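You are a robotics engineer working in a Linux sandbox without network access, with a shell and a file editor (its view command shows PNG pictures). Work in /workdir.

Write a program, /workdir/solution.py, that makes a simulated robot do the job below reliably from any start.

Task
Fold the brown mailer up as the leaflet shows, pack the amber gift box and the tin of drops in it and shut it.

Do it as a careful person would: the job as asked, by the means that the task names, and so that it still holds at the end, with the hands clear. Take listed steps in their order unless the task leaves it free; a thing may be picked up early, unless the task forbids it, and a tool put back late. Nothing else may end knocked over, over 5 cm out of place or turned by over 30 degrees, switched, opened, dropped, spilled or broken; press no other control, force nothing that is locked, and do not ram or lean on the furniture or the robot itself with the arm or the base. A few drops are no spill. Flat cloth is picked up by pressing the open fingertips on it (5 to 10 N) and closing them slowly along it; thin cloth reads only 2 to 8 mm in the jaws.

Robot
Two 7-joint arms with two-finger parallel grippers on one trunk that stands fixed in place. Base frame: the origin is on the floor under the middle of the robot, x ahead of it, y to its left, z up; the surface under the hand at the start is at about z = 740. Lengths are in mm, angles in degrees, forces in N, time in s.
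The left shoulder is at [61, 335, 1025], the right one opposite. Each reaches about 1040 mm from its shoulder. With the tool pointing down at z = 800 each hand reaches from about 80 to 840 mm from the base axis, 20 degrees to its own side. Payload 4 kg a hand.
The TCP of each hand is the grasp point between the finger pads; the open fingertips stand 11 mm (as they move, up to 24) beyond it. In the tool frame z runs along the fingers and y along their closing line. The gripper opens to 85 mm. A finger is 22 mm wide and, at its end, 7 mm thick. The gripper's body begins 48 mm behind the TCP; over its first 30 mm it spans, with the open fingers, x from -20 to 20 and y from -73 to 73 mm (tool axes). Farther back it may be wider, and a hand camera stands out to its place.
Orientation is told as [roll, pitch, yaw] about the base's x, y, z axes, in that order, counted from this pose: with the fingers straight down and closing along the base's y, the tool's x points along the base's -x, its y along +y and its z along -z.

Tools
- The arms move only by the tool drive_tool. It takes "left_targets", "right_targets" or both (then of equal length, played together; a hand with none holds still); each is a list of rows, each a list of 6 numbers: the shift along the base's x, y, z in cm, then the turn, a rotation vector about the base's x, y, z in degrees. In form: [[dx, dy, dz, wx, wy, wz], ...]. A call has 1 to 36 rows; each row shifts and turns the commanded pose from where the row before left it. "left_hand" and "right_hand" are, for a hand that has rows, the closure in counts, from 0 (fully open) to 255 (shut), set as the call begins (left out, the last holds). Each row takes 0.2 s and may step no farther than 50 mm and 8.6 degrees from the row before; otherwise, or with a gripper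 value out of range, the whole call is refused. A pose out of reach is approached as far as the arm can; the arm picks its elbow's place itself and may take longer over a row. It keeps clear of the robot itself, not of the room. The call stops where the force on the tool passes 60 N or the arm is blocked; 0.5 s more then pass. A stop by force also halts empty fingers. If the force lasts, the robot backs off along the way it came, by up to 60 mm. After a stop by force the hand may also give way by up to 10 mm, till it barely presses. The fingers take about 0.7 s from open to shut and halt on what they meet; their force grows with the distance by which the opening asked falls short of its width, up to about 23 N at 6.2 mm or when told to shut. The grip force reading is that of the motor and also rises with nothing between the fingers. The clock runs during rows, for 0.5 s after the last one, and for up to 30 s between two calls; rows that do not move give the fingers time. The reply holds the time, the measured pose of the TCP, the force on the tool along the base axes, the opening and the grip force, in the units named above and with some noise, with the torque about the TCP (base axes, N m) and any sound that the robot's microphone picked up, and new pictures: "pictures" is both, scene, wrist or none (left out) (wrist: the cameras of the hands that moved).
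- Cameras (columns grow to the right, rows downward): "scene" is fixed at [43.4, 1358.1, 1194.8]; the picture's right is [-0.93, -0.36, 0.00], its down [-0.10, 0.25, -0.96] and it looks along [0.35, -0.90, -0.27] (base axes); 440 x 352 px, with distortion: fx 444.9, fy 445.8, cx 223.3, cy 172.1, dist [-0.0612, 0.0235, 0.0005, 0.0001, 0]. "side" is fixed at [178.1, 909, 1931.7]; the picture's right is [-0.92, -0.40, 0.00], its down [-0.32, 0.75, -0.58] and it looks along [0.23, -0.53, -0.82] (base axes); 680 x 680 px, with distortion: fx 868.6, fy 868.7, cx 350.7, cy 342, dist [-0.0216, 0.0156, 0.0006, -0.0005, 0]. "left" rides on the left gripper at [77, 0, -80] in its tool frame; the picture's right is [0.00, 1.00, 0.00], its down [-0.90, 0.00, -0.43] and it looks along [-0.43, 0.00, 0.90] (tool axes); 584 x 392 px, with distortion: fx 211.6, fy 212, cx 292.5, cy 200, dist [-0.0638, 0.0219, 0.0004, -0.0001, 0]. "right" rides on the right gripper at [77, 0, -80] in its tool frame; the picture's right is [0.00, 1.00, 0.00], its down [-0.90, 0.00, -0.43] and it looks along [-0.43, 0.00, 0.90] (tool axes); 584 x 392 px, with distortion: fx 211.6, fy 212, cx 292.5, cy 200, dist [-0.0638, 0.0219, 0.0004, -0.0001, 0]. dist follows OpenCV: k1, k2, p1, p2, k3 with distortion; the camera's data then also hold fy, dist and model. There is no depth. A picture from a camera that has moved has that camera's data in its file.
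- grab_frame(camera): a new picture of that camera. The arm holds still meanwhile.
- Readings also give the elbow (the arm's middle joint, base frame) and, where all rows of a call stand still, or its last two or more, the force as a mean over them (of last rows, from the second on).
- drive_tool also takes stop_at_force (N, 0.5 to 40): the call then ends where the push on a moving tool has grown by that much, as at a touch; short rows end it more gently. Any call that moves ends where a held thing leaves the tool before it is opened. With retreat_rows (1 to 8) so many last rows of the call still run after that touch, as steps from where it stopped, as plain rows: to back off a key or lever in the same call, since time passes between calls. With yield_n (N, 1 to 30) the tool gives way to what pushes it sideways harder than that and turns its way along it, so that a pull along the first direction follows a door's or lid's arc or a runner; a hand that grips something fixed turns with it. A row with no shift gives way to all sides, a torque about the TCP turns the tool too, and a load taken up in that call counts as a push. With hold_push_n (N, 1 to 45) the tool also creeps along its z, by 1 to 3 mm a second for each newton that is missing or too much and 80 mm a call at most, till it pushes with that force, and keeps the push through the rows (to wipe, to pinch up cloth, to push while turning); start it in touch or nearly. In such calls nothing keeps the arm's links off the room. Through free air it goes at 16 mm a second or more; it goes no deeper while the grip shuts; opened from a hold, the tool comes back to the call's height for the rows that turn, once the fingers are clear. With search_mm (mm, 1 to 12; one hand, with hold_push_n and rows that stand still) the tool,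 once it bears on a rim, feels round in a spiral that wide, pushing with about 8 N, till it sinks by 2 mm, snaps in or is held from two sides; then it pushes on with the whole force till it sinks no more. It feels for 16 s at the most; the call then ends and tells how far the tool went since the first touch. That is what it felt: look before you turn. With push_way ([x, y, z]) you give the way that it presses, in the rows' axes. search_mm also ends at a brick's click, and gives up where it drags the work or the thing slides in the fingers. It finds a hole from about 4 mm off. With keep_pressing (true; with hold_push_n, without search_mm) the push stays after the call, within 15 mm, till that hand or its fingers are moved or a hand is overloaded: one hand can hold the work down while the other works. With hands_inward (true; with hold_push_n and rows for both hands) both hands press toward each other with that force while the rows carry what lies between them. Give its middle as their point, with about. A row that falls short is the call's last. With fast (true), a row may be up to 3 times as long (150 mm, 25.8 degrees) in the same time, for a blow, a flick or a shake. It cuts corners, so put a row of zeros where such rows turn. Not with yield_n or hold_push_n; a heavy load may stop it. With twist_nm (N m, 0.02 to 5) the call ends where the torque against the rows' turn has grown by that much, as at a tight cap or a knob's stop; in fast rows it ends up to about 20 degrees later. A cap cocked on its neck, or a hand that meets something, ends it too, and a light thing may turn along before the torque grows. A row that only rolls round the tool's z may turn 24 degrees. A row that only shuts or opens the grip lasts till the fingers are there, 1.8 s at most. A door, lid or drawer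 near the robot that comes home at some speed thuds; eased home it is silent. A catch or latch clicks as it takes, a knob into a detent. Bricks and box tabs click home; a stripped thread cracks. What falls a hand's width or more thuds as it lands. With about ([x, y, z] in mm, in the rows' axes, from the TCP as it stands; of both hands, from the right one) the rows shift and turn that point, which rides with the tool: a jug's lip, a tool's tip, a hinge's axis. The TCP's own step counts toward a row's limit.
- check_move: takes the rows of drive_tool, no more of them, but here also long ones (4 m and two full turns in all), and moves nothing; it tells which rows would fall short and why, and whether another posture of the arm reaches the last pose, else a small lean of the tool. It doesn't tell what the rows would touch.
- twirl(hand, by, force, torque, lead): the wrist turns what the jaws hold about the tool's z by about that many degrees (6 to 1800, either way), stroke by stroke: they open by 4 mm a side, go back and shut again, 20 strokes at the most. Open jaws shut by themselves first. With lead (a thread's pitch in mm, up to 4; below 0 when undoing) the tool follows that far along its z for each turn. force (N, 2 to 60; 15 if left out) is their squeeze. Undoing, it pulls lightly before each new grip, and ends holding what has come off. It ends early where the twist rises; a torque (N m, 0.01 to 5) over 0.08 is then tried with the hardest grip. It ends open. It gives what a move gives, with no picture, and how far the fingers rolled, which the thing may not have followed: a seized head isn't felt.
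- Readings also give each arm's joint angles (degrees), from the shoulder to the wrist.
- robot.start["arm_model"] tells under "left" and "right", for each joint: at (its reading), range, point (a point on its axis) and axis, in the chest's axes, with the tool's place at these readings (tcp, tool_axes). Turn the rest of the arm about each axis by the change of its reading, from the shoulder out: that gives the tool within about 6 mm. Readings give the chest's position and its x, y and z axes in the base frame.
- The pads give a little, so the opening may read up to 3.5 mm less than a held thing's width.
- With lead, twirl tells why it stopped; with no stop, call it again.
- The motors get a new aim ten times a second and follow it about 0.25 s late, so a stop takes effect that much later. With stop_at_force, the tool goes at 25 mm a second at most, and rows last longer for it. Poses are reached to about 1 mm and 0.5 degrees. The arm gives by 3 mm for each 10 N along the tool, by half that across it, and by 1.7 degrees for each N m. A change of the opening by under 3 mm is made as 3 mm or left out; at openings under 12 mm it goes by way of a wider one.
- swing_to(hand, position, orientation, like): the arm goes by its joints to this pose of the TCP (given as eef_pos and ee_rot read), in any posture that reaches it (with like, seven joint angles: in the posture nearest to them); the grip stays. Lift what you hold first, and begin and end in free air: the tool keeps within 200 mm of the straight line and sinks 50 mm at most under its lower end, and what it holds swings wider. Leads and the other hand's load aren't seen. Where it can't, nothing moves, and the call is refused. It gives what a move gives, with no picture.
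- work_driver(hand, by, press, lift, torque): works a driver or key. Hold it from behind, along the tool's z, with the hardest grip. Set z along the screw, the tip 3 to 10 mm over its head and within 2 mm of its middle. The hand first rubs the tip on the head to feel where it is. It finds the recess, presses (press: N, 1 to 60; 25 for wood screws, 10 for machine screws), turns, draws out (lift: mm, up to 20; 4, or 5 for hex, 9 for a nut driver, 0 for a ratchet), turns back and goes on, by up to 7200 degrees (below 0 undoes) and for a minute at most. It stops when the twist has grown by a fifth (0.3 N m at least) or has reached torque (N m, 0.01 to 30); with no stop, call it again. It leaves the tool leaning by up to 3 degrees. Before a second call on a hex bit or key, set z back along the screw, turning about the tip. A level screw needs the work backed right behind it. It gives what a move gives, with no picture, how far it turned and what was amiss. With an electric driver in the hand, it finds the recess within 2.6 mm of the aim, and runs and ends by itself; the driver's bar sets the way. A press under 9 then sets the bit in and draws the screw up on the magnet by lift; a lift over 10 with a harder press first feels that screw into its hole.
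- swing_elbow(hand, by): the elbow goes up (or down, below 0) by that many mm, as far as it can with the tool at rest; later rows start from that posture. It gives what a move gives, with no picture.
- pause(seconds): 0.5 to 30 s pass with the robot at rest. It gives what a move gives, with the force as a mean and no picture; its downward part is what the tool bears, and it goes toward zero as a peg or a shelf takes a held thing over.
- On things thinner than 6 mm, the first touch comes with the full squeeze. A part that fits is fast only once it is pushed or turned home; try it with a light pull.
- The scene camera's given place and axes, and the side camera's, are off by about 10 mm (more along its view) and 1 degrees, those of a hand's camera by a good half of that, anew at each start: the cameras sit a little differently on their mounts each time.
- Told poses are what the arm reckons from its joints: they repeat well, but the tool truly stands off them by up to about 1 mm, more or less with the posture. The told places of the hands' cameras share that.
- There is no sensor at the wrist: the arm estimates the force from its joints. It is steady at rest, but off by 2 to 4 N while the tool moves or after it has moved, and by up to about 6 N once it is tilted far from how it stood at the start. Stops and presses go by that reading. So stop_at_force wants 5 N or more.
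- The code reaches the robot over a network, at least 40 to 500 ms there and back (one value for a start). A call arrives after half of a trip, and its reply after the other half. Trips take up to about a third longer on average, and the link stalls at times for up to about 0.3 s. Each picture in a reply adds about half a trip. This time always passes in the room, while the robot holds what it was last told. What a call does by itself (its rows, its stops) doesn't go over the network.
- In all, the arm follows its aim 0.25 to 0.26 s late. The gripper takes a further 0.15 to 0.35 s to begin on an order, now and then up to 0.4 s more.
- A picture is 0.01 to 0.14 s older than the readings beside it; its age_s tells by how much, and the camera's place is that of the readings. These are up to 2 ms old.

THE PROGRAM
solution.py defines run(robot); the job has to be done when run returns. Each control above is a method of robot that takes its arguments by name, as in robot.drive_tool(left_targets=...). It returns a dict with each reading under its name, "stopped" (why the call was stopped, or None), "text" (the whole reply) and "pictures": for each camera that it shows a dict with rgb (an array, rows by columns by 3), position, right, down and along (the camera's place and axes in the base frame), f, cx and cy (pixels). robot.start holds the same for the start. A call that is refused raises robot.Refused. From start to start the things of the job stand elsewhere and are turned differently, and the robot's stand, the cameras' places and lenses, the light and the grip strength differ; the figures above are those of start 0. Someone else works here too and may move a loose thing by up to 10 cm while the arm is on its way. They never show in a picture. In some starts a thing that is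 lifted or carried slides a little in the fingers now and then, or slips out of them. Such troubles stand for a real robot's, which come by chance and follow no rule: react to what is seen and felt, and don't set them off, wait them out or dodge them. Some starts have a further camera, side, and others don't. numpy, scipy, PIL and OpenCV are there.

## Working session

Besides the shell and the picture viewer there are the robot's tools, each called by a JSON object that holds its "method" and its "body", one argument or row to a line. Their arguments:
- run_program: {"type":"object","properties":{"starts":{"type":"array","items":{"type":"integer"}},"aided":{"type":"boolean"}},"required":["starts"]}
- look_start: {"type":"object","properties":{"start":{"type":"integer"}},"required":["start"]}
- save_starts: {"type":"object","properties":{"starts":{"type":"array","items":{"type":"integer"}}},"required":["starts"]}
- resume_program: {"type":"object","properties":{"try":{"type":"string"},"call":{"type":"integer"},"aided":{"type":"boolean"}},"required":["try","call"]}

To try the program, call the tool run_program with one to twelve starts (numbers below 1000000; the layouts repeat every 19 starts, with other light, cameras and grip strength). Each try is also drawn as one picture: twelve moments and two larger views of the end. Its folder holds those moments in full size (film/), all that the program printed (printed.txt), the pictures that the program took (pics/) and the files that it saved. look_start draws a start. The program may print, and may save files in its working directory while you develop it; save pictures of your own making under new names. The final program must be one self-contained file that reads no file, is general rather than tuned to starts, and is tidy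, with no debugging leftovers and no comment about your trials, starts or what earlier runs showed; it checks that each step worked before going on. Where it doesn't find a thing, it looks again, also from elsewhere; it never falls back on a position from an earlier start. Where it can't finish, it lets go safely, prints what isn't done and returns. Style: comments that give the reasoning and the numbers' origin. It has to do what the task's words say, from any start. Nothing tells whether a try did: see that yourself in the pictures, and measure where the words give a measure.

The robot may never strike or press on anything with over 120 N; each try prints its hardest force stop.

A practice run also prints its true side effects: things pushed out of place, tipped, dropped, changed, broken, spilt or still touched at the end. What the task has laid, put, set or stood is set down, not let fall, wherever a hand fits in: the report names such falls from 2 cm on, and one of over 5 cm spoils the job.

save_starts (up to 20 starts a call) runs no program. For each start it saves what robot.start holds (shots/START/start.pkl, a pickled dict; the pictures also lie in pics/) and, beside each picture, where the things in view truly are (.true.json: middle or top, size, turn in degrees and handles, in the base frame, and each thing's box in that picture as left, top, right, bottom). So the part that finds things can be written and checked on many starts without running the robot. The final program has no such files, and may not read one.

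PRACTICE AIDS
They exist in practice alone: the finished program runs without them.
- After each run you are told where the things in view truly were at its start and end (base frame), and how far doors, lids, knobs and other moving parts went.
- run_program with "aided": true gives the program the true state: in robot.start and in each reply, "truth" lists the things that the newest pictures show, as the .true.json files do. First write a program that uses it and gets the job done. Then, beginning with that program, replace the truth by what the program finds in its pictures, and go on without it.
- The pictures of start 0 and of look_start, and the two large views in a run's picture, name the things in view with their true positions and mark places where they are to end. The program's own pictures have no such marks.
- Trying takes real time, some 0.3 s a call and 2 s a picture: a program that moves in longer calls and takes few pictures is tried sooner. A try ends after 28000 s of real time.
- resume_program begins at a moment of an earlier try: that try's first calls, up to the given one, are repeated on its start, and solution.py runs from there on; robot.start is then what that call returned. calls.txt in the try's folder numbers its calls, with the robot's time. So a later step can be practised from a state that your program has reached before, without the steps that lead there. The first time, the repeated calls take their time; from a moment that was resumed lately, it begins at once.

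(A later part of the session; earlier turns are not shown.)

{"method": "run_program", "body": {
  "starts": [5,6,24],
  "aided": true
}}

```text
start 5: the program ran to its end; ended at 4 s after 3 calls; force stops 0; side effects: none; picture: runs/017_start5/film.png
truly, at the start (base frame, mm): brown mailer middle [431.0, -50.0, 741.0], turned -89.0 degrees; amber gift box middle [655.0, 203.0, 751.0], turned -127.0 degrees; brown mailer inside top [435.0, -50.0, 743.0], turned -89.0 degrees; tin of drops middle [607.0, -255.0, 750.0], turned -81.0 degrees; brown mailer left inner wall middle [427.0, 167.0, 741.0], turned to 0.0 degrees (shut 90.0, open 0.0); brown mailer right back ear middle [533.0, -183.0, 741.0], turned to 0.0 degrees (shut 90.0, open 0.0); brown mailer right inner wall middle [435.0, -266.0, 741.0], turned to 0.0 degrees (shut 90.0, open 0.0); brown mailer left wall top middle [427.0, 130.0, 741.0], turned to 0.0 degrees (shut 90.0, open 0.0); brown mailer left back ear middle [527.0, 87.0, 741.0], turned to 0.0 degrees (shut 90.0, open 0.0); brown mailer right wall top middle [434.0, -230.0, 741.0], turned to 0.0 degrees (shut 90.0, open 0.0); brown mailer left outer wall middle [428.0, 93.0, 741.0], turned to 0.0 degrees (shut 90.0, open 0.0); brown mailer right lid wing middle [634.0, -168.0, 741.0], turned to 0.0 degrees (shut 90.0, open 0.0); brown mailer right outer wall middle [434.0, -192.0, 741.0], turned to 0.0 degrees (shut 90.0, open 0.0); brown mailer left lid wing middle [629.0, 77.0, 741.0], turned to 0.0 degrees (shut 90.0, open 0.0); brown mailer left front ear middle [329.0, 83.0, 741.0], turned to -0.0 degrees (shut 90.0, open 0.0); brown mailer right front ear middle [334.0, -187.0, 741.0], turned to -0.0 degrees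 (shut 90.0, open 0.0)
truly, at the end (base frame, mm): brown mailer middle [431.0, -50.0, 741.0], turned -89.0 degrees; amber gift box middle [655.0, 203.0, 751.0], turned -127.0 degrees; brown mailer inside top [435.0, -50.0, 743.0], turned -89.0 degrees; tin of drops middle [607.0, -255.0, 750.0], turned -81.0 degrees; brown mailer right wall top middle [434.0, -230.0, 741.0], turned to 0.0 degrees (shut 90.0, open 0.0); brown mailer right outer wall middle [434.0, -192.0, 741.0], turned to 0.0 degrees (shut 90.0, open 0.0); brown mailer right back ear middle [533.0, -183.0, 741.0], turned to 0.0 degrees (shut 90.0, open 0.0); brown mailer left inner wall middle [427.0, 167.0, 741.0], turned to 0.0 degrees (shut 90.0, open 0.0); brown mailer right inner wall middle [435.0, -266.0, 741.0], turned to 0.0 degrees (shut 90.0, open 0.0); brown mailer left wall top middle [427.0, 130.0, 741.0], turned to 0.0 degrees (shut 90.0, open 0.0); brown mailer left outer wall middle [428.0, 93.0, 741.0], turned to 0.0 degrees (shut 90.0, open 0.0); brown mailer left back ear middle [527.0, 87.0, 741.0], turned to 0.0 degrees (shut 90.0, open 0.0); brown mailer right front ear middle [334.0, -187.0, 741.0], turned to -0.0 degrees (shut 90.0, open 0.0); brown mailer right lid wing middle [634.0, -168.0, 741.0], turned to 0.0 degrees (shut 90.0, open 0.0); brown mailer back wall middle [531.0, -48.0, 741.0], turned to -0.0 degrees (shut 90.0, open 0.0); brown mailer left front ear middle [329.0, 83.0, 741.0], turned to -0.0 degrees (shut 90.0, open 0.0)
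truly, parts that move: brown mailer left inner wall turns from 90 (shut) to 0 (open) degrees: 0 at the start, 0 to 0 on the way, 0 at the end; brown mailer right back ear turns from 90 (shut) to 0 (open) degrees: 0 at the start, 0 to 0 on the way, 0 at the end; brown mailer right inner wall turns from 90 (shut) to 0 (open) degrees: 0 at the start, 0 to 0 on the way, 0 at the end; brown mailer left wall top turns from 90 (shut) to 0 (open) degrees: 0 at the start, 0 to 0 on the way, 0 at the end; brown mailer left back ear turns from 90 (shut) to 0 (open) degrees: 0 at the start, 0 to 0 on the way, 0 at the end; brown mailer right wall top turns from 90 (shut) to 0 (open) degrees: 0 at the start, 0 to 0 on the way, 0 at the end; brown mailer left outer wall turns from 90 (shut) to 0 (open) degrees: 0 at the start, 0 to 0 on the way, 0 at the end; brown mailer right lid wing turns from 90 (shut) to 0 (open) degrees: 0 at the start, 0 to 0 on the way, 0 at the end

start 6: the program ran to its end; ended at 4 s after 3 calls; force stops 0; side effects: none; picture: runs/017_start6/film.png
truly, at the start (base frame, mm): brown mailer middle [502.0, 87.0, 741.0], turned -111.0 degrees; amber gift box middle [613.0, 449.0, 751.0], turned -163.0 degrees; brown mailer inside top [505.0, 85.0, 743.0], turned -111.0 degrees; tin of drops middle [647.0, -246.0, 750.0], turned -64.0 degrees; brown mailer left inner wall middle [581.0, 289.0, 741.0], turned to 0.0 degrees (shut 90.0, open 0.0); brown mailer left wall top middle [567.0, 254.0, 741.0], turned to 0.0 degrees (shut 90.0, open 0.0); brown mailer left outer wall middle [554.0, 220.0, 741.0], turned to 0.0 degrees (shut 90.0, open 0.0); brown mailer left front ear middle [458.0, 249.0, 741.0], turned to -0.0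 degrees (shut 90.0, open 0.0); brown mailer right inner wall middle [422.0, -115.0, 741.0], turned to 0.0 degrees (shut 90.0, open 0.0); brown mailer right wall top middle [436.0, -80.0, 741.0], turned to 0.0 degrees (shut 90.0, open 0.0); brown mailer right outer wall middle [449.0, -46.0, 741.0], turned to 0.0 degrees (shut 90.0, open 0.0); brown mailer right back ear middle [545.0, -75.0, 741.0], turned to 0.0 degrees (shut 90.0, open 0.0); brown mailer left back ear middle [643.0, 176.0, 741.0], turned to 0.0 degrees (shut 90.0, open 0.0); brown mailer right front ear middle [360.0, -2.0, 741.0], turned to -0.0 degrees (shut 90.0, open 0.0); brown mailer front wall middle [408.0, 124.0, 741.0], turned to 0.0 degrees (shut 90.0, open 0.0); brown mailer right lid wing middle [643.0, -101.0, 741.0], turned to 0.0 degrees (shut 90.0, open 0.0)
truly, at the end (base frame, mm): brown mailer middle [502.0, 87.0, 741.0], turned -111.0 degrees; amber gift box middle [613.0, 449.0, 751.0], turned -163.0 degrees; brown mailer inside top [505.0, 85.0, 743.0], turned -111.0 degrees; tin of drops middle [647.0, -246.0, 750.0], turned -64.0 degrees; brown mailer left front ear middle [458.0, 249.0, 741.0], turned to -0.0 degrees (shut 90.0, open 0.0); brown mailer left outer wall middle [554.0, 220.0, 741.0], turned to 0.0 degrees (shut 90.0, open 0.0); brown mailer left wall top middle [567.0, 254.0, 741.0], turned to 0.0 degrees (shut 90.0, open 0.0); brown mailer right inner wall middle [422.0, -115.0, 741.0], turned to 0.0 degrees (shut 90.0, open 0.0); brown mailer front wall middle [408.0, 124.0, 741.0], turned to 0.0 degrees (shut 90.0, open 0.0); brown mailer left inner wall middle [581.0, 289.0, 741.0], turned to 0.0 degrees (shut 90.0, open 0.0); brown mailer right wall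 top middle [436.0, -80.0, 741.0], turned to 0.0 degrees (shut 90.0, open 0.0); brown mailer right back ear middle [545.0, -75.0, 741.0], turned to 0.0 degrees (shut 90.0, open 0.0); brown mailer left back ear middle [643.0, 176.0, 741.0], turned to 0.0 degrees (shut 90.0, open 0.0); brown mailer right outer wall middle [449.0, -46.0, 741.0], turned to 0.0 degrees (shut 90.0, open 0.0); brown mailer back wall middle [595.0, 50.0, 741.0], turned to -0.0 degrees (shut 90.0, open 0.0); brown mailer right lid wing middle [643.0, -101.0, 741.0], turned to 0.0 degrees (shut 90.0, open 0.0)
truly, parts that move: brown mailer left inner wall turns from 90 (shut) to 0 (open) degrees: 0 at the start, 0 to 0 on the way, 0 at the end; brown mailer left wall top turns from 90 (shut) to 0 (open) degrees: 0 at the start, 0 to 0 on the way, 0 at the end; brown mailer left outer wall turns from 90 (shut) to 0 (open) degrees: 0 at the start, 0 to 0 on the way, 0 at the end; brown mailer left front ear turns from 90 (shut) to 0 (open) degrees: -0 at the start, -0 to -0 on the way, -0 at the end; brown mailer right inner wall turns from 90 (shut) to 0 (open) degrees: 0 at the start, 0 to 0 on the way, 0 at the end; brown mailer right wall top turns from 90 (shut) to 0 (open) degrees: 0 at the start, 0 to 0 on the way, 0 at the end; brown mailer right outer wall turns from 90 (shut) to 0 (open) degrees: 0 at the start, 0 to 0 on the way, 0 at the end; brown mailer right back ear turns from 90 (shut) to 0 (open) degrees: 0 at the start, 0 to 0 on the way, 0 at the end

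start 24: the program ran to its end; ended at 17 s after 3 calls; force stops 0; side effects: none; picture: runs/017_start24/film.png
truly, at the start (base frame, mm): brown mailer middle [431.0, -50.0, 741.0], turned -89.0 degrees; amber gift box middle [655.0, 203.0, 751.0], turned -127.0 degrees; brown mailer inside top [435.0, -50.0, 743.0], turned -89.0 degrees; tin of drops middle [607.0, -254.0, 750.0], turned -81.0 degrees; brown mailer right wall top middle [434.0, -229.0, 741.0], turned to 0.0 degrees (shut 90.0, open 0.0); brown mailer right inner wall middle [435.0, -266.0, 741.0], turned to 0.0 degrees (shut 90.0, open 0.0); brown mailer right back ear middle [533.0, -183.0, 741.0], turned to 0.0 degrees (shut 90.0, open 0.0); brown mailer right outer wall middle [434.0, -192.0, 741.0], turned to 0.0 degrees (shut 90.0, open 0.0); brown mailer right lid wing middle [634.0, -168.0, 741.0], turned to 0.0 degrees (shut 90.0, open 0.0); brown mailer right front ear middle [334.0, -186.0, 741.0], turned to -0.0 degrees (shut 90.0, open 0.0); brown mailer back wall middle [531.0, -48.0, 741.0], turned to -0.0 degrees (shut 90.0, open 0.0); brown mailer lid middle [630.0, -46.0, 741.0], turned to -0.0 degrees (shut 90.0, open 0.0); brown mailer front wall middle [331.0, -52.0, 741.0], turned to 0.0 degrees (shut 90.0, open 0.0); brown mailer tuck flap middle [726.0, -44.0, 741.0], turned to -0.0 degrees (shut 90.0, open 0.0); brown mailer left back ear middle [527.0, 87.0, 741.0], turned to 0.0 degrees (shut 90.0, open 0.0); brown mailer left outer wall middle [428.0, 93.0, 741.0], turned to 0.0 degrees (shut 90.0, open 0.0)
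truly, at the end (base frame, mm): brown mailer middle [431.0, -50.0, 741.0], turned -89.0 degrees; amber gift box middle [655.0, 203.0, 751.0], turned -127.0 degrees; brown mailer inside top [435.0, -50.0, 743.0], turned -89.0 degrees; tin of drops middle [607.0, -254.0, 750.0], turned -81.0 degrees; brown mailer right wall top middle [434.0, -229.0, 741.0], turned to 0.0 degrees (shut 90.0, open 0.0); brown mailer right outer wall middle [434.0, -192.0, 741.0], turned to 0.0 degrees (shut 90.0, open 0.0); brown mailer right back ear middle [533.0, -183.0, 741.0], turned to 0.0 degrees (shut 90.0, open 0.0); brown mailer left inner wall middle [427.0, 167.0, 741.0], turned to 0.0 degrees (shut 90.0, open 0.0); brown mailer right inner wall middle [435.0, -266.0, 741.0], turned to 0.0 degrees (shut 90.0, open 0.0); brown mailer left wall top middle [427.0, 130.0, 741.0], turned to 0.0 degrees (shut 90.0, open 0.0); brown mailer left outer wall middle [428.0, 93.0, 741.0], turned to 0.0 degrees (shut 90.0, open 0.0); brown mailer left back ear middle [527.0, 87.0, 741.0], turned to 0.0 degrees (shut 90.0, open 0.0); brown mailer right front ear middle [334.0, -186.0, 741.0], turned to -0.0 degrees (shut 90.0, open 0.0); brown mailer right lid wing middle [634.0, -168.0, 741.0], turned to 0.0 degrees (shut 90.0, open 0.0); brown mailer back wall middle [531.0, -48.0, 741.0], turned to -0.0 degrees (shut 90.0, open 0.0); brown mailer left front ear middle [329.0, 83.0, 741.0], turned to -0.0 degrees (shut 90.0, open 0.0)
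truly, parts that move: brown mailer right wall top turns from 90 (shut) to 0 (open) degrees: 0 at the start, 0 to 0 on the way, 0 at the end; brown mailer right inner wall turns from 90 (shut) to 0 (open) degrees: 0 at the start, 0 to 0 on the way, 0 at the end; brown mailer right back ear turns from 90 (shut) to 0 (open) degrees: 0 at the start, 0 to 0 on the way, 0 at the end; brown mailer right outer wall turns from 90 (shut) to 0 (open) degrees: 0 at the start, 0 to 0 on the way, 0 at the end; brown mailer right lid wing turns from 90 (shut) to 0 (open) degrees: 0 at the start, 0 to 0 on the way, 0 at the end; brown mailer right front ear turns from 90 (shut) to 0 (open) degrees: -0 at the start, -0 to -0 on the way, -0 at the end; brown mailer back wall turns from 90 (shut) to 0 (open) degrees: -0 at the start, -0 to -0 on the way, -0 at the end; brown mailer lid turns from 90 (shut) to 0 (open) degrees: -0 at the start, -0 to -0 on the way, -0 at the end
```

```bash
cd /workdir && ./lg | tail -40 && cat mk lg && wc -l lib1.py st1.py
```

```text
== /workdir/runs/017_start24
  log('%s [%.0f]'%(tag,L['time_s']),f(m.get('centre',[])),m.get('yaw'),'t%s'%m.get('tilt'),a,'| L',f(L['left_contact_force']),'R',f(L['right_contact_force']),snd,s.r.notes() if hasattr(s.r,'notes') else '')
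                                                                                                                                                                    ~~~~~~~~~^^
           ~~~~~~~~~~~~^^
Refused: no such method

real 34.09342312812805 sim 16.5
== /workdir/runs/017_start5
  log('%s [%.0f]'%(tag,L['time_s']),f(m.get('centre',[])),m.get('yaw'),'t%s'%m.get('tilt'),a,'| L',f(L['left_contact_force']),'R',f(L['right_contact_force']),snd,s.r.notes() if hasattr(s.r,'notes') else '')
                                                                                                                                                                    ~~~~~~~~~^^
           ~~~~~~~~~~~~^^
Refused: no such method

real 7.434089660644531 sim 3.7
== /workdir/runs/017_start6
  log('%s [%.0f]'%(tag,L['time_s']),f(m.get('centre',[])),m.get('yaw'),'t%s'%m.get('tilt'),a,'| L',f(L['left_contact_force']),'R',f(L['right_contact_force']),snd,s.r.notes() if hasattr(s.r,'notes') else '')
                                                                                                                                                                    ~~~~~~~~~^^
           ~~~~~~~~~~~~^^
Refused: no such method

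real 7.097603797912598 sim 3.5
#!/bin/bash
# mk stagefiles... < main
(cd /workdir; cat lib1.py "$@"; cat) > /workdir/solution.py; python3 -m py_compile /workdir/solution.py
#!/bin/bash
# newest run's logs
n=$(ls -d /workdir/runs/* | sed 's/.*\///; s/_.*//' | sort -n | tail -1)
for d in /workdir/runs/${n}_*; do echo "== $d"; cat $d/log.txt 2>/dev/null; done
   84 lib1.py
  114 st1.py
  198 total
```

```bash
cd /workdir && cat lib1.py st1.py
```

```text
import numpy as np, cv2, time
from scipy.spatial.transform import Rotation as Rot
R0=np.diag([-1.,1.,-1.])
def V(*a): return np.array(a,float)
def rotv(w): return Rot.from_rotvec(w,degrees=True).as_matrix()
def sin(a): return np.sin(np.radians(a))
def cos(a): return np.cos(np.radians(a))
NAME={-1:'left',1:'right'}
SHORT={'front wall':'F','back wall':'B','lid':'lid','tuck flap':'tuck','left front ear':'LFe','right front ear':'RFe','left back ear':'LBe','right back ear':'RBe','left outer wall':'Lo','left wall top':'Lt','left inner wall':'Li','right outer wall':'Ro','right wall top':'Rt','right inner wall':'Ri','left lid wing':'Lw','right lid wing':'Rw'}
def log(*a):
    with open('log.txt','a') as f: print(*a,file=f)
def axes(q):
    """pose = [x,y,z, lean rotation vector x,y, yaw]"""
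    return rotv([q[3],q[4],0])@rotv([0,0,q[5]])@R0
TIP=V(0,0,24)
class Bot:
    def __init__(s,robot):
        s.r=robot; s.last=robot.start; s.cmd={}; s.A={}; s.c=V(430,0,740); s.ps=0
        for h in NAME: s.sync(h,-h*150)
        s.see()
    def pose(s,h,near=None):
        near=s.cmd[h][5] if near is None else near
        R=Rot.from_euler('xyz',s.last[NAME[h]+'_ee_rot'],degrees=True).as_matrix(); n=R[:,2]; w=np.cross([0,0,1],n)
        w=w/max(1e-9,np.linalg.norm(w))*np.degrees(np.arccos(min(1,n[2]))); Z=rotv(-w)@R; y=np.degrees(np.arctan2(Z[1,0],Z[0,0]))
        return V(*s.last[NAME[h]+'_eef_pos'],w[0],w[1],near+(y-near+180)%360-180)
    def sync(s,h,near=None): s.cmd[h]=s.pose(h,near)
    def see(s):
        t={x['name']:x for x in s.last.get('truth',[])}; s.t=t; s.seen=[]
        for k,v in SHORT.items():
            if 'brown mailer '+k in t: s.A[v]=t['brown mailer '+k]['now']; s.seen.append(v)
    def locate(s):
        t=s.t
        if 'brown mailer' not in t: log('   mailer unseen'); return
        m=t['brown mailer']; A=[(0,0)]; B=[m['centre'][:2]]
        for n,q in(('front wall',(0,-66.7)),('back wall',(0,66.7)),('left outer wall',(-108.5,0)),('right outer wall',(108.5,0))):
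            if 'brown mailer '+n in t: A.append(q); B.append(t['brown mailer '+n]['pivot'][:2])
        A=np.array(A,float); B=np.array(B,float); yaw=m['yaw']; c=B.mean(0)-rotv([0,0,yaw])[:2,:2]@A.mean(0)
        s.c=V(c[0],c[1],740); s.ps=(yaw+90+180)%360-180
    def dirn(s,h,d): return rotv([0,0,s.ps-90])@V(h*d[0],d[1],d[2])
    def P(s,h,a,v,z,out=0,back=0,spin=0,tip=TIP,n=None):
        """hand h with its tip at (a outward, v, z); n: face normal the closed finger touches from"""
        l=s.dirn(h,(out,back,0)); q=V(0,0,0,-l[1],l[0],s.ps-h*spin); R=axes(q)
        if n is not None:
            k=-R.T@s.dirn(h,n); tip=V(11*np.clip(k[0]*6,-1,1),6*np.clip(k[1]*6,-1,1),24)
        q[:3]=s.c+s.dirn(h,(a,v,z))-R@V(*tip); return q
    def rows(s,h,way,step,turn):
        p=s.cmd[h]; pts=[p]
        for q in way:
            n=max(1,int(np.ceil(max(np.linalg.norm(q[:3]-p[:3])/step,(np.linalg.norm(q[3:5]-p[3:5])+abs(q[5]-p[5]))/turn)-1e-6)))
            pts+=[p+(q-p)*(i+1)/n for i in range(n)]; p=q
        s.cmd[h]=p
        return [[float(x) for x in(*(b[:3]-a[:3])/10,*Rot.from_matrix(axes(b)@axes(a).T).as_rotvec(degrees=True))] for a,b in zip(pts,pts[1:])]
    def go(s,ways,grip={},step=45,turn=8.4,**k):
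        if k.get('fast'): step,turn=100,24
        rows={h:s.rows(h,w,step,turn) for h,w in ways.items()}; n=max(map(len,rows.values()))
        for i in range(0,n,36):
            a={NAME[h]+'_targets':(r+[[0.]*6]*n)[i:min(n,i+36)] for h,r in rows.items()}
            a.update({NAME[h]+'_hand':int(g) for h,g in grip.items()})
            s.last=s.r.drive_tool(**a,**k); s.see()
            if 'left_elbow' in s.last: print(round(s.last['time_s'],1),*[np.round(s.last[n+k]).astype(int).tolist() for n in NAME.values() for k in('_joint angles','_elbow','_eef_pos','_ee_rot')],sep='|',file=open('jl.txt','a'))
            far=[l for l in s.last['text'].split('\n') if 'reach' in l or 'short' in l]
            if far or s.last['stopped']:
                log('   FAR' if far else '   STOP',(far[0] if far else s.last['stopped'])[:170])
                for h in rows: s.sync(h)
                return False
        return True
    def show(s,tag):
        m=s.t.get('brown mailer',{}); L=s.last; f=lambda v:','.join('%.0f'%x for x in v)
        a=' '.join('%s=%.0f'%(k,s.A[k]) for k in s.seen if abs(s.A[k]-getattr(s,'shown',{}).get(k,0))>1.2)
        s.shown=getattr(s,'shown',{}); s.shown.update({k:s.A[k] for k in s.seen if abs(s.A[k]-s.shown.get(k,0))>1.2})
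        snd=' '.join(l for l in L['text'].split('\n') if 'sound' in l or 'click' in l)[:60]
        log('%s [%.0f]'%(tag,L['time_s']),f(m.get('centre',[])),m.get('yaw'),'t%s'%m.get('tilt'),a,'| L',f(L['left_contact_force']),'R',f(L['right_contact_force']),snd,s.r.notes() if hasattr(s.r,'notes') else '')
    def snap(s,tag,**k):
        if hasattr(s.r,'snap'): s.r.snap(tag,**k)
def span(a,b,d=8): return np.linspace(a,b,int(np.ceil(abs(a-b)/d))+1)[1:]
def turned(q,o,w):
    """pose q after a rigid turn w (rotation vector, degrees) about the point o"""
    T=rotv(w); R=T@axes(q)@R0; n=R[:,2]; l=np.cross([0,0,1],n); l=l/max(1e-9,np.linalg.norm(l))*np.degrees(np.arccos(min(1,n[2])))
    Z=rotv(-l)@R; y=np.degrees(np.arctan2(Z[1,0],Z[0,0])); near=q[5]+w[2]
    return V(*(o+T@(q[:3]-o)),l[0],l[1],near+(y-near+180)%360-180)
def shift(q,d): return q+V(*d,0,0,0)
def up(q,dz): return shift(q,(0,0,dz))
def tipz(w): return -32+57.12*np.sqrt(1-((w/2-5)/57.12)**2)-.9
def counts(w): return int(np.clip((85.2-w)*3,0,255))
def hold(b,g,a=20,v=0,out=15,spin=270,deep=12,high=90,also={}):
    H=lambda z:b.P(g,a,v,z,out,0,spin,n=(0,0,1))
    b.go({g:[H(high),H(12)],**also},{g:255}); b.go({g:[H(3-deep)]},step=10); return H
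def drag(b,target):
    for k in range(3):
        b.locate(); d=target-b.c[:2]
        if np.linalg.norm(d)<15 and abs(b.ps)<3: break
        D=lambda z:{h:[b.P(h,212,0,z,0,0,40)] for h in NAME}
        b.go(D(60),{-1:255,1:255},fast=True); b.go(D(12)); b.go(D(-1),step=8)
        c,ps=b.c.copy(),b.ps; w={h:[] for h in NAME}; n=int(max(np.linalg.norm(d),abs(ps)*3.7)/20)+1
        over=1+8/max(np.linalg.norm(d),abs(ps)*3.7)
        for i in range(1,n+1):
            b.c=c+V(*d,0)*i/n*over; b.ps=ps*(1-i/n*over)
            for h in NAME: w[h]+=D(-1)[h]
        b.go(w); b.go(D(40)); b.show('drag')
def raise_lid(b):
    h=-1
    def E(th,d,dz=-1):
        r=180-d*.95
        return b.P(h,132-d*.32,66.7+r*cos(th),r*sin(th)+dz,0,0,19,tip=(11,0,24))
    H=hold(b,1,-10,0,12,0,also={h:[E(0,-7,60),E(0,-7,20)]})
    for k in range(4):
        b.go({h:[E(0,-7)]},step=15); b.go({h:[E(0,6)]})
        b.go({h:[E(4,6),E(10,7),E(18,8),E(26,8),E(34,8),E(42,8)]}); b.show('lift')
        b.go({h:[E(34,7),E(26,6),E(20,4),E(16,0),E(14,-10),E(0,-7,30)]}); b.show('rel')
        if b.A.get('B',0)+.6*b.A.get('lid',0)>3.5: return True
def lidpush(b,th,a=66,r=215,out=50):
    cs,sn=cos(th),sin(th); o=1.5+11*sn+(30*cs if cs>0 else -5.4*cs)
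    return b.P(-1,a,66.7+r*cs+o*sn,max(6,1.5+r*sn-o*cs),out,0,0)
def back_first(b):
    h=-1
    b.go({h:[b.P(h,125,285,50,50,0,0),lidpush(b,0,110)]}); b.go({h:[lidpush(b,0)]},step=15); b.show('under')
    b.locate()
    b.go({h:[lidpush(b,t) for t in span(0,80)]}); b.show('B80')
    b.go({h:[lidpush(b,t) for t in span(80,30,13)]+[lidpush(b,28,130)]}); b.show('B rest'); b.locate()
def front(b):
    h,g=-1,1; b.locate(); B=b.A['B']+.7*b.A['lid']
    def K(t): return b.P(g,45,66.7+205*cos(t)-1.5*sin(t),1.5+205*sin(t)+1.5*cos(t),10,0,0,tip=(-11,0,24))
    def E(t,a=42):
        back=min(10,-50+t*.55); over=14; out=np.interp(t,[60,110],[0,15])
        return b.P(h,a,-66.7-68.6*cos(t)-1.5*sin(t),1.5+68.6*sin(t)-1.5*cos(t),out,back,180,tip=(11,0,24-over)) if t<=100 else \
               b.P(h,a,-66.7-54*cos(t)-1.5*sin(t),1.5+54*sin(t)-1.5*cos(t),out,back,180,tip=(11,0,24))
    u=E(24); fw=b.dirn(h,(0,-1,0))
    b.go({g:[b.P(g,230,0,200,10,0,0),K(B+12)],h:[b.P(h,100,-60,120,0,0,180),up(shift(u,45*fw),30)]},fast=True)
    b.go({g:[K(t) for t in span(B+12,B-24)]}); b.show('seesaw'); b.snap('seesaw',az=110)
    b.go({h:[shift(u,45*fw),u]}); b.show('under'); b.snap('under',az=110)
    b.go({g:[K(t) for t in span(B-24,B+14)]}); b.show('rest')
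    hold(b,g,70,5,20,0,high=60); b.show('held'); b.snap('held',az=110)
    for t0,t in((24,50),(50,90),(90,125),(125,140),(140,150),(150,95)):
        b.go({h:[E(x) for x in span(t0,t)]}); b.show('F%d'%t)
        if t==140: b.snap('F140',az=110)
    b.go({h:[E(x) for x in span(95,68,15)]+[up(shift(E(68),15*fw),60)]}); b.show('F rest')
def back_deep(b):
    h,g=-1,1; B=b.A['B']
    b.go({g:[up(b.cmd[g],40),b.P(g,200,0,40,12,0,0)]},fast=True); b.locate()
    hold(b,g,205,0,14,0,high=30,deep=12,also={h:[lidpush(b,B-8,150),lidpush(b,B-8)]})
    o=lambda t:50-max(0,t-90)*.6
    for t0,t in((B-8,90),(90,125),(125,143),(143,100)):
        b.go({h:[lidpush(b,x,out=o(x)) for x in span(t0,t)]}); b.show('B%d'%t)
        if t==143: b.snap('B143',az=110)
    b.go({h:[lidpush(b,x) for x in span(100,65,12)]+[lidpush(b,62,190),b.P(h,260,100,150,15,0,20)],g:[b.cmd[g]]*4+[up(b.cmd[g],60)]}); b.show('B rest')
def ear(b,h,e,ends=(135,)):
    """e=-1 front ear, +1 back ear"""
    W=b.A['F' if e<0 else 'B']; w=V(0,e*cos(W),sin(W)); n=V(0,-e*sin(W),cos(W)); o=V(105.5,e*66.7,1.5); U=V(1,0,0)
    def E(t,l=47,r=24):
        m=sin(t)*U-cos(t)*n; p=o+r*w+l*(cos(t)*U+sin(t)*n)+1.5*m
        out,back=(np.interp(t,[0,90],[5,10]),0) if e<0 else (np.interp(t,[110,160],[40,30]),np.interp(t,[10,100],[20,-15]))
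        return b.P(h,*p,out,back,270,n=m)
    s=E(-14 if e>0 else -26); b.go({h:[up(s,70) if e<0 else shift(up(s,40),b.dirn(h,(50,0,0))),s]}); t0=-14
    for t in ends:
        b.go({h:[E(x) for x in span(t0,t,15)]}); b.show('ear%d'%t); t0=t
    b.snap('ear',az=140 if h<0 else 220)
    b.go({h:[E(x) for x in span(t0,60,25)]+[shift(up(E(60),50),b.dirn(h,(50,0,0)))]}); b.show('ear rest')
def ears(b,h,ends):
    g=-h
    b.go({h:[up(b.cmd[h],80),b.P(h,230,0,130,20,0,270)],g:[up(b.cmd[g],80),b.P(g,100,-10,130,15,0,0)]},fast=True); b.locate()
    hold(b,g,45,-5,15,0)
    for e in(-1,1): ear(b,h,e,ends)
def pinch_front(b,g,a=72,deep=32,F=68,out=6):
    """hand g takes the front wall from above"""
    U=b.dirn(1,(1,0,0)); fo=b.c+b.dirn(1,(0,-66.7,1.5)); bo=b.c+b.dirn(1,(0,66.7,0))
    def G(th,r,t=0): return turned(turned(b.P(g,a,-66.7,1.5+r,out,0,270),fo,U*(90-th)),bo,-U*t)
    f=b.A['F']
    b.go({g:[G(f,130),G(f,78)]},{g:130}); b.go({g:[G(f,68-deep)]},step=20)
    b.go({g:[b.cmd[g]]*3},{g:255}); b.go({g:[G(t,68-deep) for t in span(f,F)]+[G(F,68-deep)]}); b.show('pinched %.1f'%b.last[NAME[g]+'_grip_width']); return lambda t,F=F:G(F,68-deep,t)
def side(b,h,F):
    g=-h; away=b.dirn(h,(1,0,0))
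    b.go({h:[up(b.cmd[h],90),b.P(h,290,-40,130,30,0,20)],g:[up(b.cmd[g],90),b.P(g,120,-80,150,6,0,270)]},fast=True); b.locate()
    G=pinch_front(b,g,F=F)
    b.go({g:[G(6),G(12),G(18)]}); b.show('tilt')
    def E(t,v=None,over=14):
        out=max(0,45-t*.5); r=139.5; v=-42+max(0,t-40)*.7
        return b.P(h,108.5+r*cos(t)+1.5*sin(t),v,1.5+r*sin(t)-1.5*cos(t),out,0,0,tip=(0,h*7,24-over))
    u=E(9.5)
    b.go({h:[up(shift(u,35*away),50),shift(u,35*away),u]},{h:255}); b.show('under')
    b.go({g:[G(12),G(6),up(G(0),-6)]}); b.show('down')
    for t0,t in((10,35),(35,60),(60,88)): b.go({h:[E(x) for x in span(t0,t)]}); b.show('O%d'%t)
    b.go({g:[up(G(0,f),-4) for f in span(F,90)]}); b.show('upright')
    def S(a,z,w=46,out=0,v=-8): return b.P(h,a,v,z,out,0,0,tip=(0,h*w/2,tipz(w)))
    b.go({h:[S(118,116)]}); b.go({h:[b.cmd[h]]*3},{h:counts(46)}); b.show('I0')
    for t,a,z in ((25,99,112),(50,83,103),(75,72,85),(90,65,70),(110,65,54),(125,65,42)):
        b.go({h:[S(a,z)]},step=15); b.show('I%d'%t)
    for w,z in((30,35),(18,33),(9.6,33)):
        b.go({h:[S(110.5-w,z,w)]*4},{h:counts(w) if w>10 else 255}); b.show('w%d %.1f'%(w,b.last[NAME[h]+'_grip_width']))
    b.go({h:[b.cmd[h]]*3,g:[b.cmd[g]]*3},{h:counts(25),g:counts(25)}); b.show('open')
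    b.go({h:[up(b.cmd[h],100)],g:[up(b.cmd[g],100)]}); b.show('free'); b.snap('free',az=220,el=35,dist=600)
def home(b):
    todo=[-1,1]
    for k in range(4):
        if not todo: break
        h=todo.pop(0)
        try: b.last=b.r.swing_to(hand=NAME[h],position=[480,-h*210,980],orientation=[0,0,-h*20],like=[-5,30,-34,85,17,71,128]); b.sync(h,-h*20); b.see()
        except b.r.Refused as e: log('refused',str(e)[:200]); todo.append(h)
    b.show('home')
```

```bash
cd /workdir && sed -i "s/hasattr(s.r,'notes')/type(s.r).__module__=='rep'/; s/hasattr(s.r,'snap')/type(s.r).__module__=='rep'/" lib1.py && tail -30 solution.py && cat sim/h.py
```

```text
        b.go({h:[S(a,z)]},step=15); b.show('I%d'%t)
    for w,z in((30,35),(18,33),(9.6,33)):
        b.go({h:[S(110.5-w,z,w)]*4},{h:counts(w) if w>10 else 255}); b.show('w%d %.1f'%(w,b.last[NAME[h]+'_grip_width']))
    b.go({h:[b.cmd[h]]*3,g:[b.cmd[g]]*3},{h:counts(25),g:counts(25)}); b.show('open')
    b.go({h:[up(b.cmd[h],100)],g:[up(b.cmd[g],100)]}); b.show('free'); b.snap('free',az=220,el=35,dist=600)
def home(b):
    todo=[-1,1]
    for k in range(4):
        if not todo: break
        h=todo.pop(0)
        try: b.last=b.r.swing_to(hand=NAME[h],position=[480,-h*210,980],orientation=[0,0,-h*20],like=[-5,30,-34,85,17,71,128]); b.sync(h,-h*20); b.see()
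        except b.r.Refused as e: log('refused',str(e)[:200]); todo.append(h)
    b.show('home')
def run(robot):
    t0=time.time(); b=Bot(robot)
    for k in SHORT.values(): b.A.setdefault(k,0)
    try:
        home(b); drag(b,V(410,0)); b.locate()
        if not raise_lid(b): return
        back_first(b); back_deep(b); drag(b,V(500,0))
        if b.A['B']>85 or b.A['B']<55: b.A['B']=68
        front(b)
        b.go({-1:[b.cmd[-1]]},pictures='both')
        ears(b,-1,(90,130,150,175)); ears(b,1,(150,))
        b.go({-1:[b.cmd[-1]]},pictures='both')
        side(b,-1,72)
        b.go({-1:[b.cmd[-1]],1:[b.cmd[1]]},pictures='both')
    except Exception as e:
        import traceback; log(traceback.format_exc()[-600:])
    log('real',time.time()-t0,'sim',b.last['time_s'])
import sys,os; sys.path.insert(0,'/workdir'); sys.path.insert(0,'/workdir/sim')
import rep, lib1
from lib1 import *
lib1.log=log=print
def setup(L=None,R=None,**k):
    r=rep.Robot(**k); b=Bot(r); b.locate()
    for h,f in((-1,L),(1,R)):
        q=b.P(h,*(f or (250,0,200,0,0,180))); r.place(NAME[h],q[:3],axes(q),255); b.cmd[h]=q
    b.last=r.pause(1); b.see(); b.show('start'); return r,b
```

```bash
cd /workdir && sed -n '/^def run(robot)/,$p' solution.py > main1.py && ./mk st1.py < main1.py
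```

```text
(no output)
```

{"method": "run_program", "body": {
  "starts": [5],
  "aided": true
}}

```text
start 5: the program ran to its end; ended at 177 s after 104 calls; force stops 2, the hardest at 60 N; side effects: none; picture: runs/018_start5/film.png
truly, at the start (base frame, mm): brown mailer middle [431.0, -50.0, 741.0], turned -89.0 degrees; amber gift box middle [655.0, 203.0, 751.0], turned -127.0 degrees; brown mailer inside top [435.0, -50.0, 743.0], turned -89.0 degrees; tin of drops middle [607.0, -255.0, 750.0], turned -81.0 degrees; brown mailer left inner wall middle [427.0, 167.0, 741.0], turned to 0.0 degrees (shut 90.0, open 0.0); brown mailer right back ear middle [533.0, -183.0, 741.0], turned to 0.0 degrees (shut 90.0, open 0.0); brown mailer right inner wall middle [435.0, -266.0, 741.0], turned to 0.0 degrees (shut 90.0, open 0.0); brown mailer left wall top middle [427.0, 130.0, 741.0], turned to 0.0 degrees (shut 90.0, open 0.0); brown mailer left back ear middle [527.0, 87.0, 741.0], turned to 0.0 degrees (shut 90.0, open 0.0); brown mailer right wall top middle [434.0, -230.0, 741.0], turned to 0.0 degrees (shut 90.0, open 0.0); brown mailer left outer wall middle [428.0, 93.0, 741.0], turned to 0.0 degrees (shut 90.0, open 0.0); brown mailer right lid wing middle [634.0, -168.0, 741.0], turned to 0.0 degrees (shut 90.0, open 0.0); brown mailer right outer wall middle [434.0, -192.0, 741.0], turned to 0.0 degrees (shut 90.0, open 0.0); brown mailer left lid wing middle [629.0, 77.0, 741.0], turned to 0.0 degrees (shut 90.0, open 0.0); brown mailer left front ear middle [329.0, 83.0, 741.0], turned to -0.0 degrees (shut 90.0, open 0.0); brown mailer right front ear middle [334.0, -187.0, 741.0], turned to -0.0 degrees (shut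 90.0, open 0.0)
truly, at the end (base frame, mm): brown mailer middle [508.0, 0.0, 741.0], turned -92.0 degrees; amber gift box middle [661.0, 155.0, 751.0], turned -126.0 degrees; brown mailer inside top [512.0, -1.0, 743.0], turned -92.0 degrees; tin of drops middle [607.0, -255.0, 750.0], turned -81.0 degrees; brown mailer left back ear middle [577.0, 103.0, 786.0], turned to 87.8 degrees (shut 90.0, open 0.0); brown mailer left lid wing middle [659.0, 116.0, 849.0], turned to 1.2 degrees (shut 90.0, open 0.0); brown mailer right front ear middle [404.0, -131.0, 743.0], turned to -0.1 degrees (shut 90.0, open 0.0); brown mailer left outer wall middle [514.0, 142.0, 742.0], turned to 0.3 degrees (shut 90.0, open 0.0); brown mailer front wall middle [408.0, 4.0, 743.0], turned to 2.4 degrees (shut 90.0, open 0.0); brown mailer right back ear middle [569.0, -114.0, 785.0], turned to 77.3 degrees (shut 90.0, open 0.0); brown mailer left wall top middle [515.0, 179.0, 742.0], turned to -0.0 degrees (shut 90.0, open 0.0); brown mailer right outer wall middle [502.0, -143.0, 742.0], turned to 0.0 degrees (shut 90.0, open 0.0); brown mailer left front ear middle [414.0, 138.0, 743.0], turned to 0.2 degrees (shut 90.0, open 0.0); brown mailer lid middle [654.0, -6.0, 848.0], turned to 6.3 degrees (shut 90.0, open 0.0); brown mailer left inner wall middle [516.0, 216.0, 742.0], turned to 0.0 degrees (shut 90.0, open 0.0); brown mailer right wall top middle [501.0, -180.0, 742.0], turned to -0.0 degrees (shut 90.0, open 0.0)
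truly, parts that move: brown mailer left inner wall turns from 90 (shut) to 0 (open) degrees: 0 at the start, 0 to 0.1 on the way, 0 at the end; brown mailer right back ear turns from 90 (shut) to 0 (open) degrees: 0 at the start, 0 to 153.2 on the way, 77.3 at the end; brown mailer right inner wall turns from 90 (shut) to 0 (open) degrees: 0 at the start, 0 to 0.6 on the way, 0 at the end; brown mailer left wall top turns from 90 (shut) to 0 (open) degrees: 0 at the start, -0.1 to 0 on the way, -0 at the end; brown mailer left back ear turns from 90 (shut) to 0 (open) degrees: 0 at the start, 0 to 172 on the way, 87.8 at the end; brown mailer right wall top turns from 90 (shut) to 0 (open) degrees: 0 at the start, -0.4 to 0.7 on the way, -0 at the end; brown mailer left outer wall turns from 90 (shut) to 0 (open) degrees: 0 at the start, 0 to 0.3 on the way, 0.3 at the end; brown mailer right lid wing turns from 90 (shut) to 0 (open) degrees: 0 at the start, 0 to 0 on the way, -0 at the end
```

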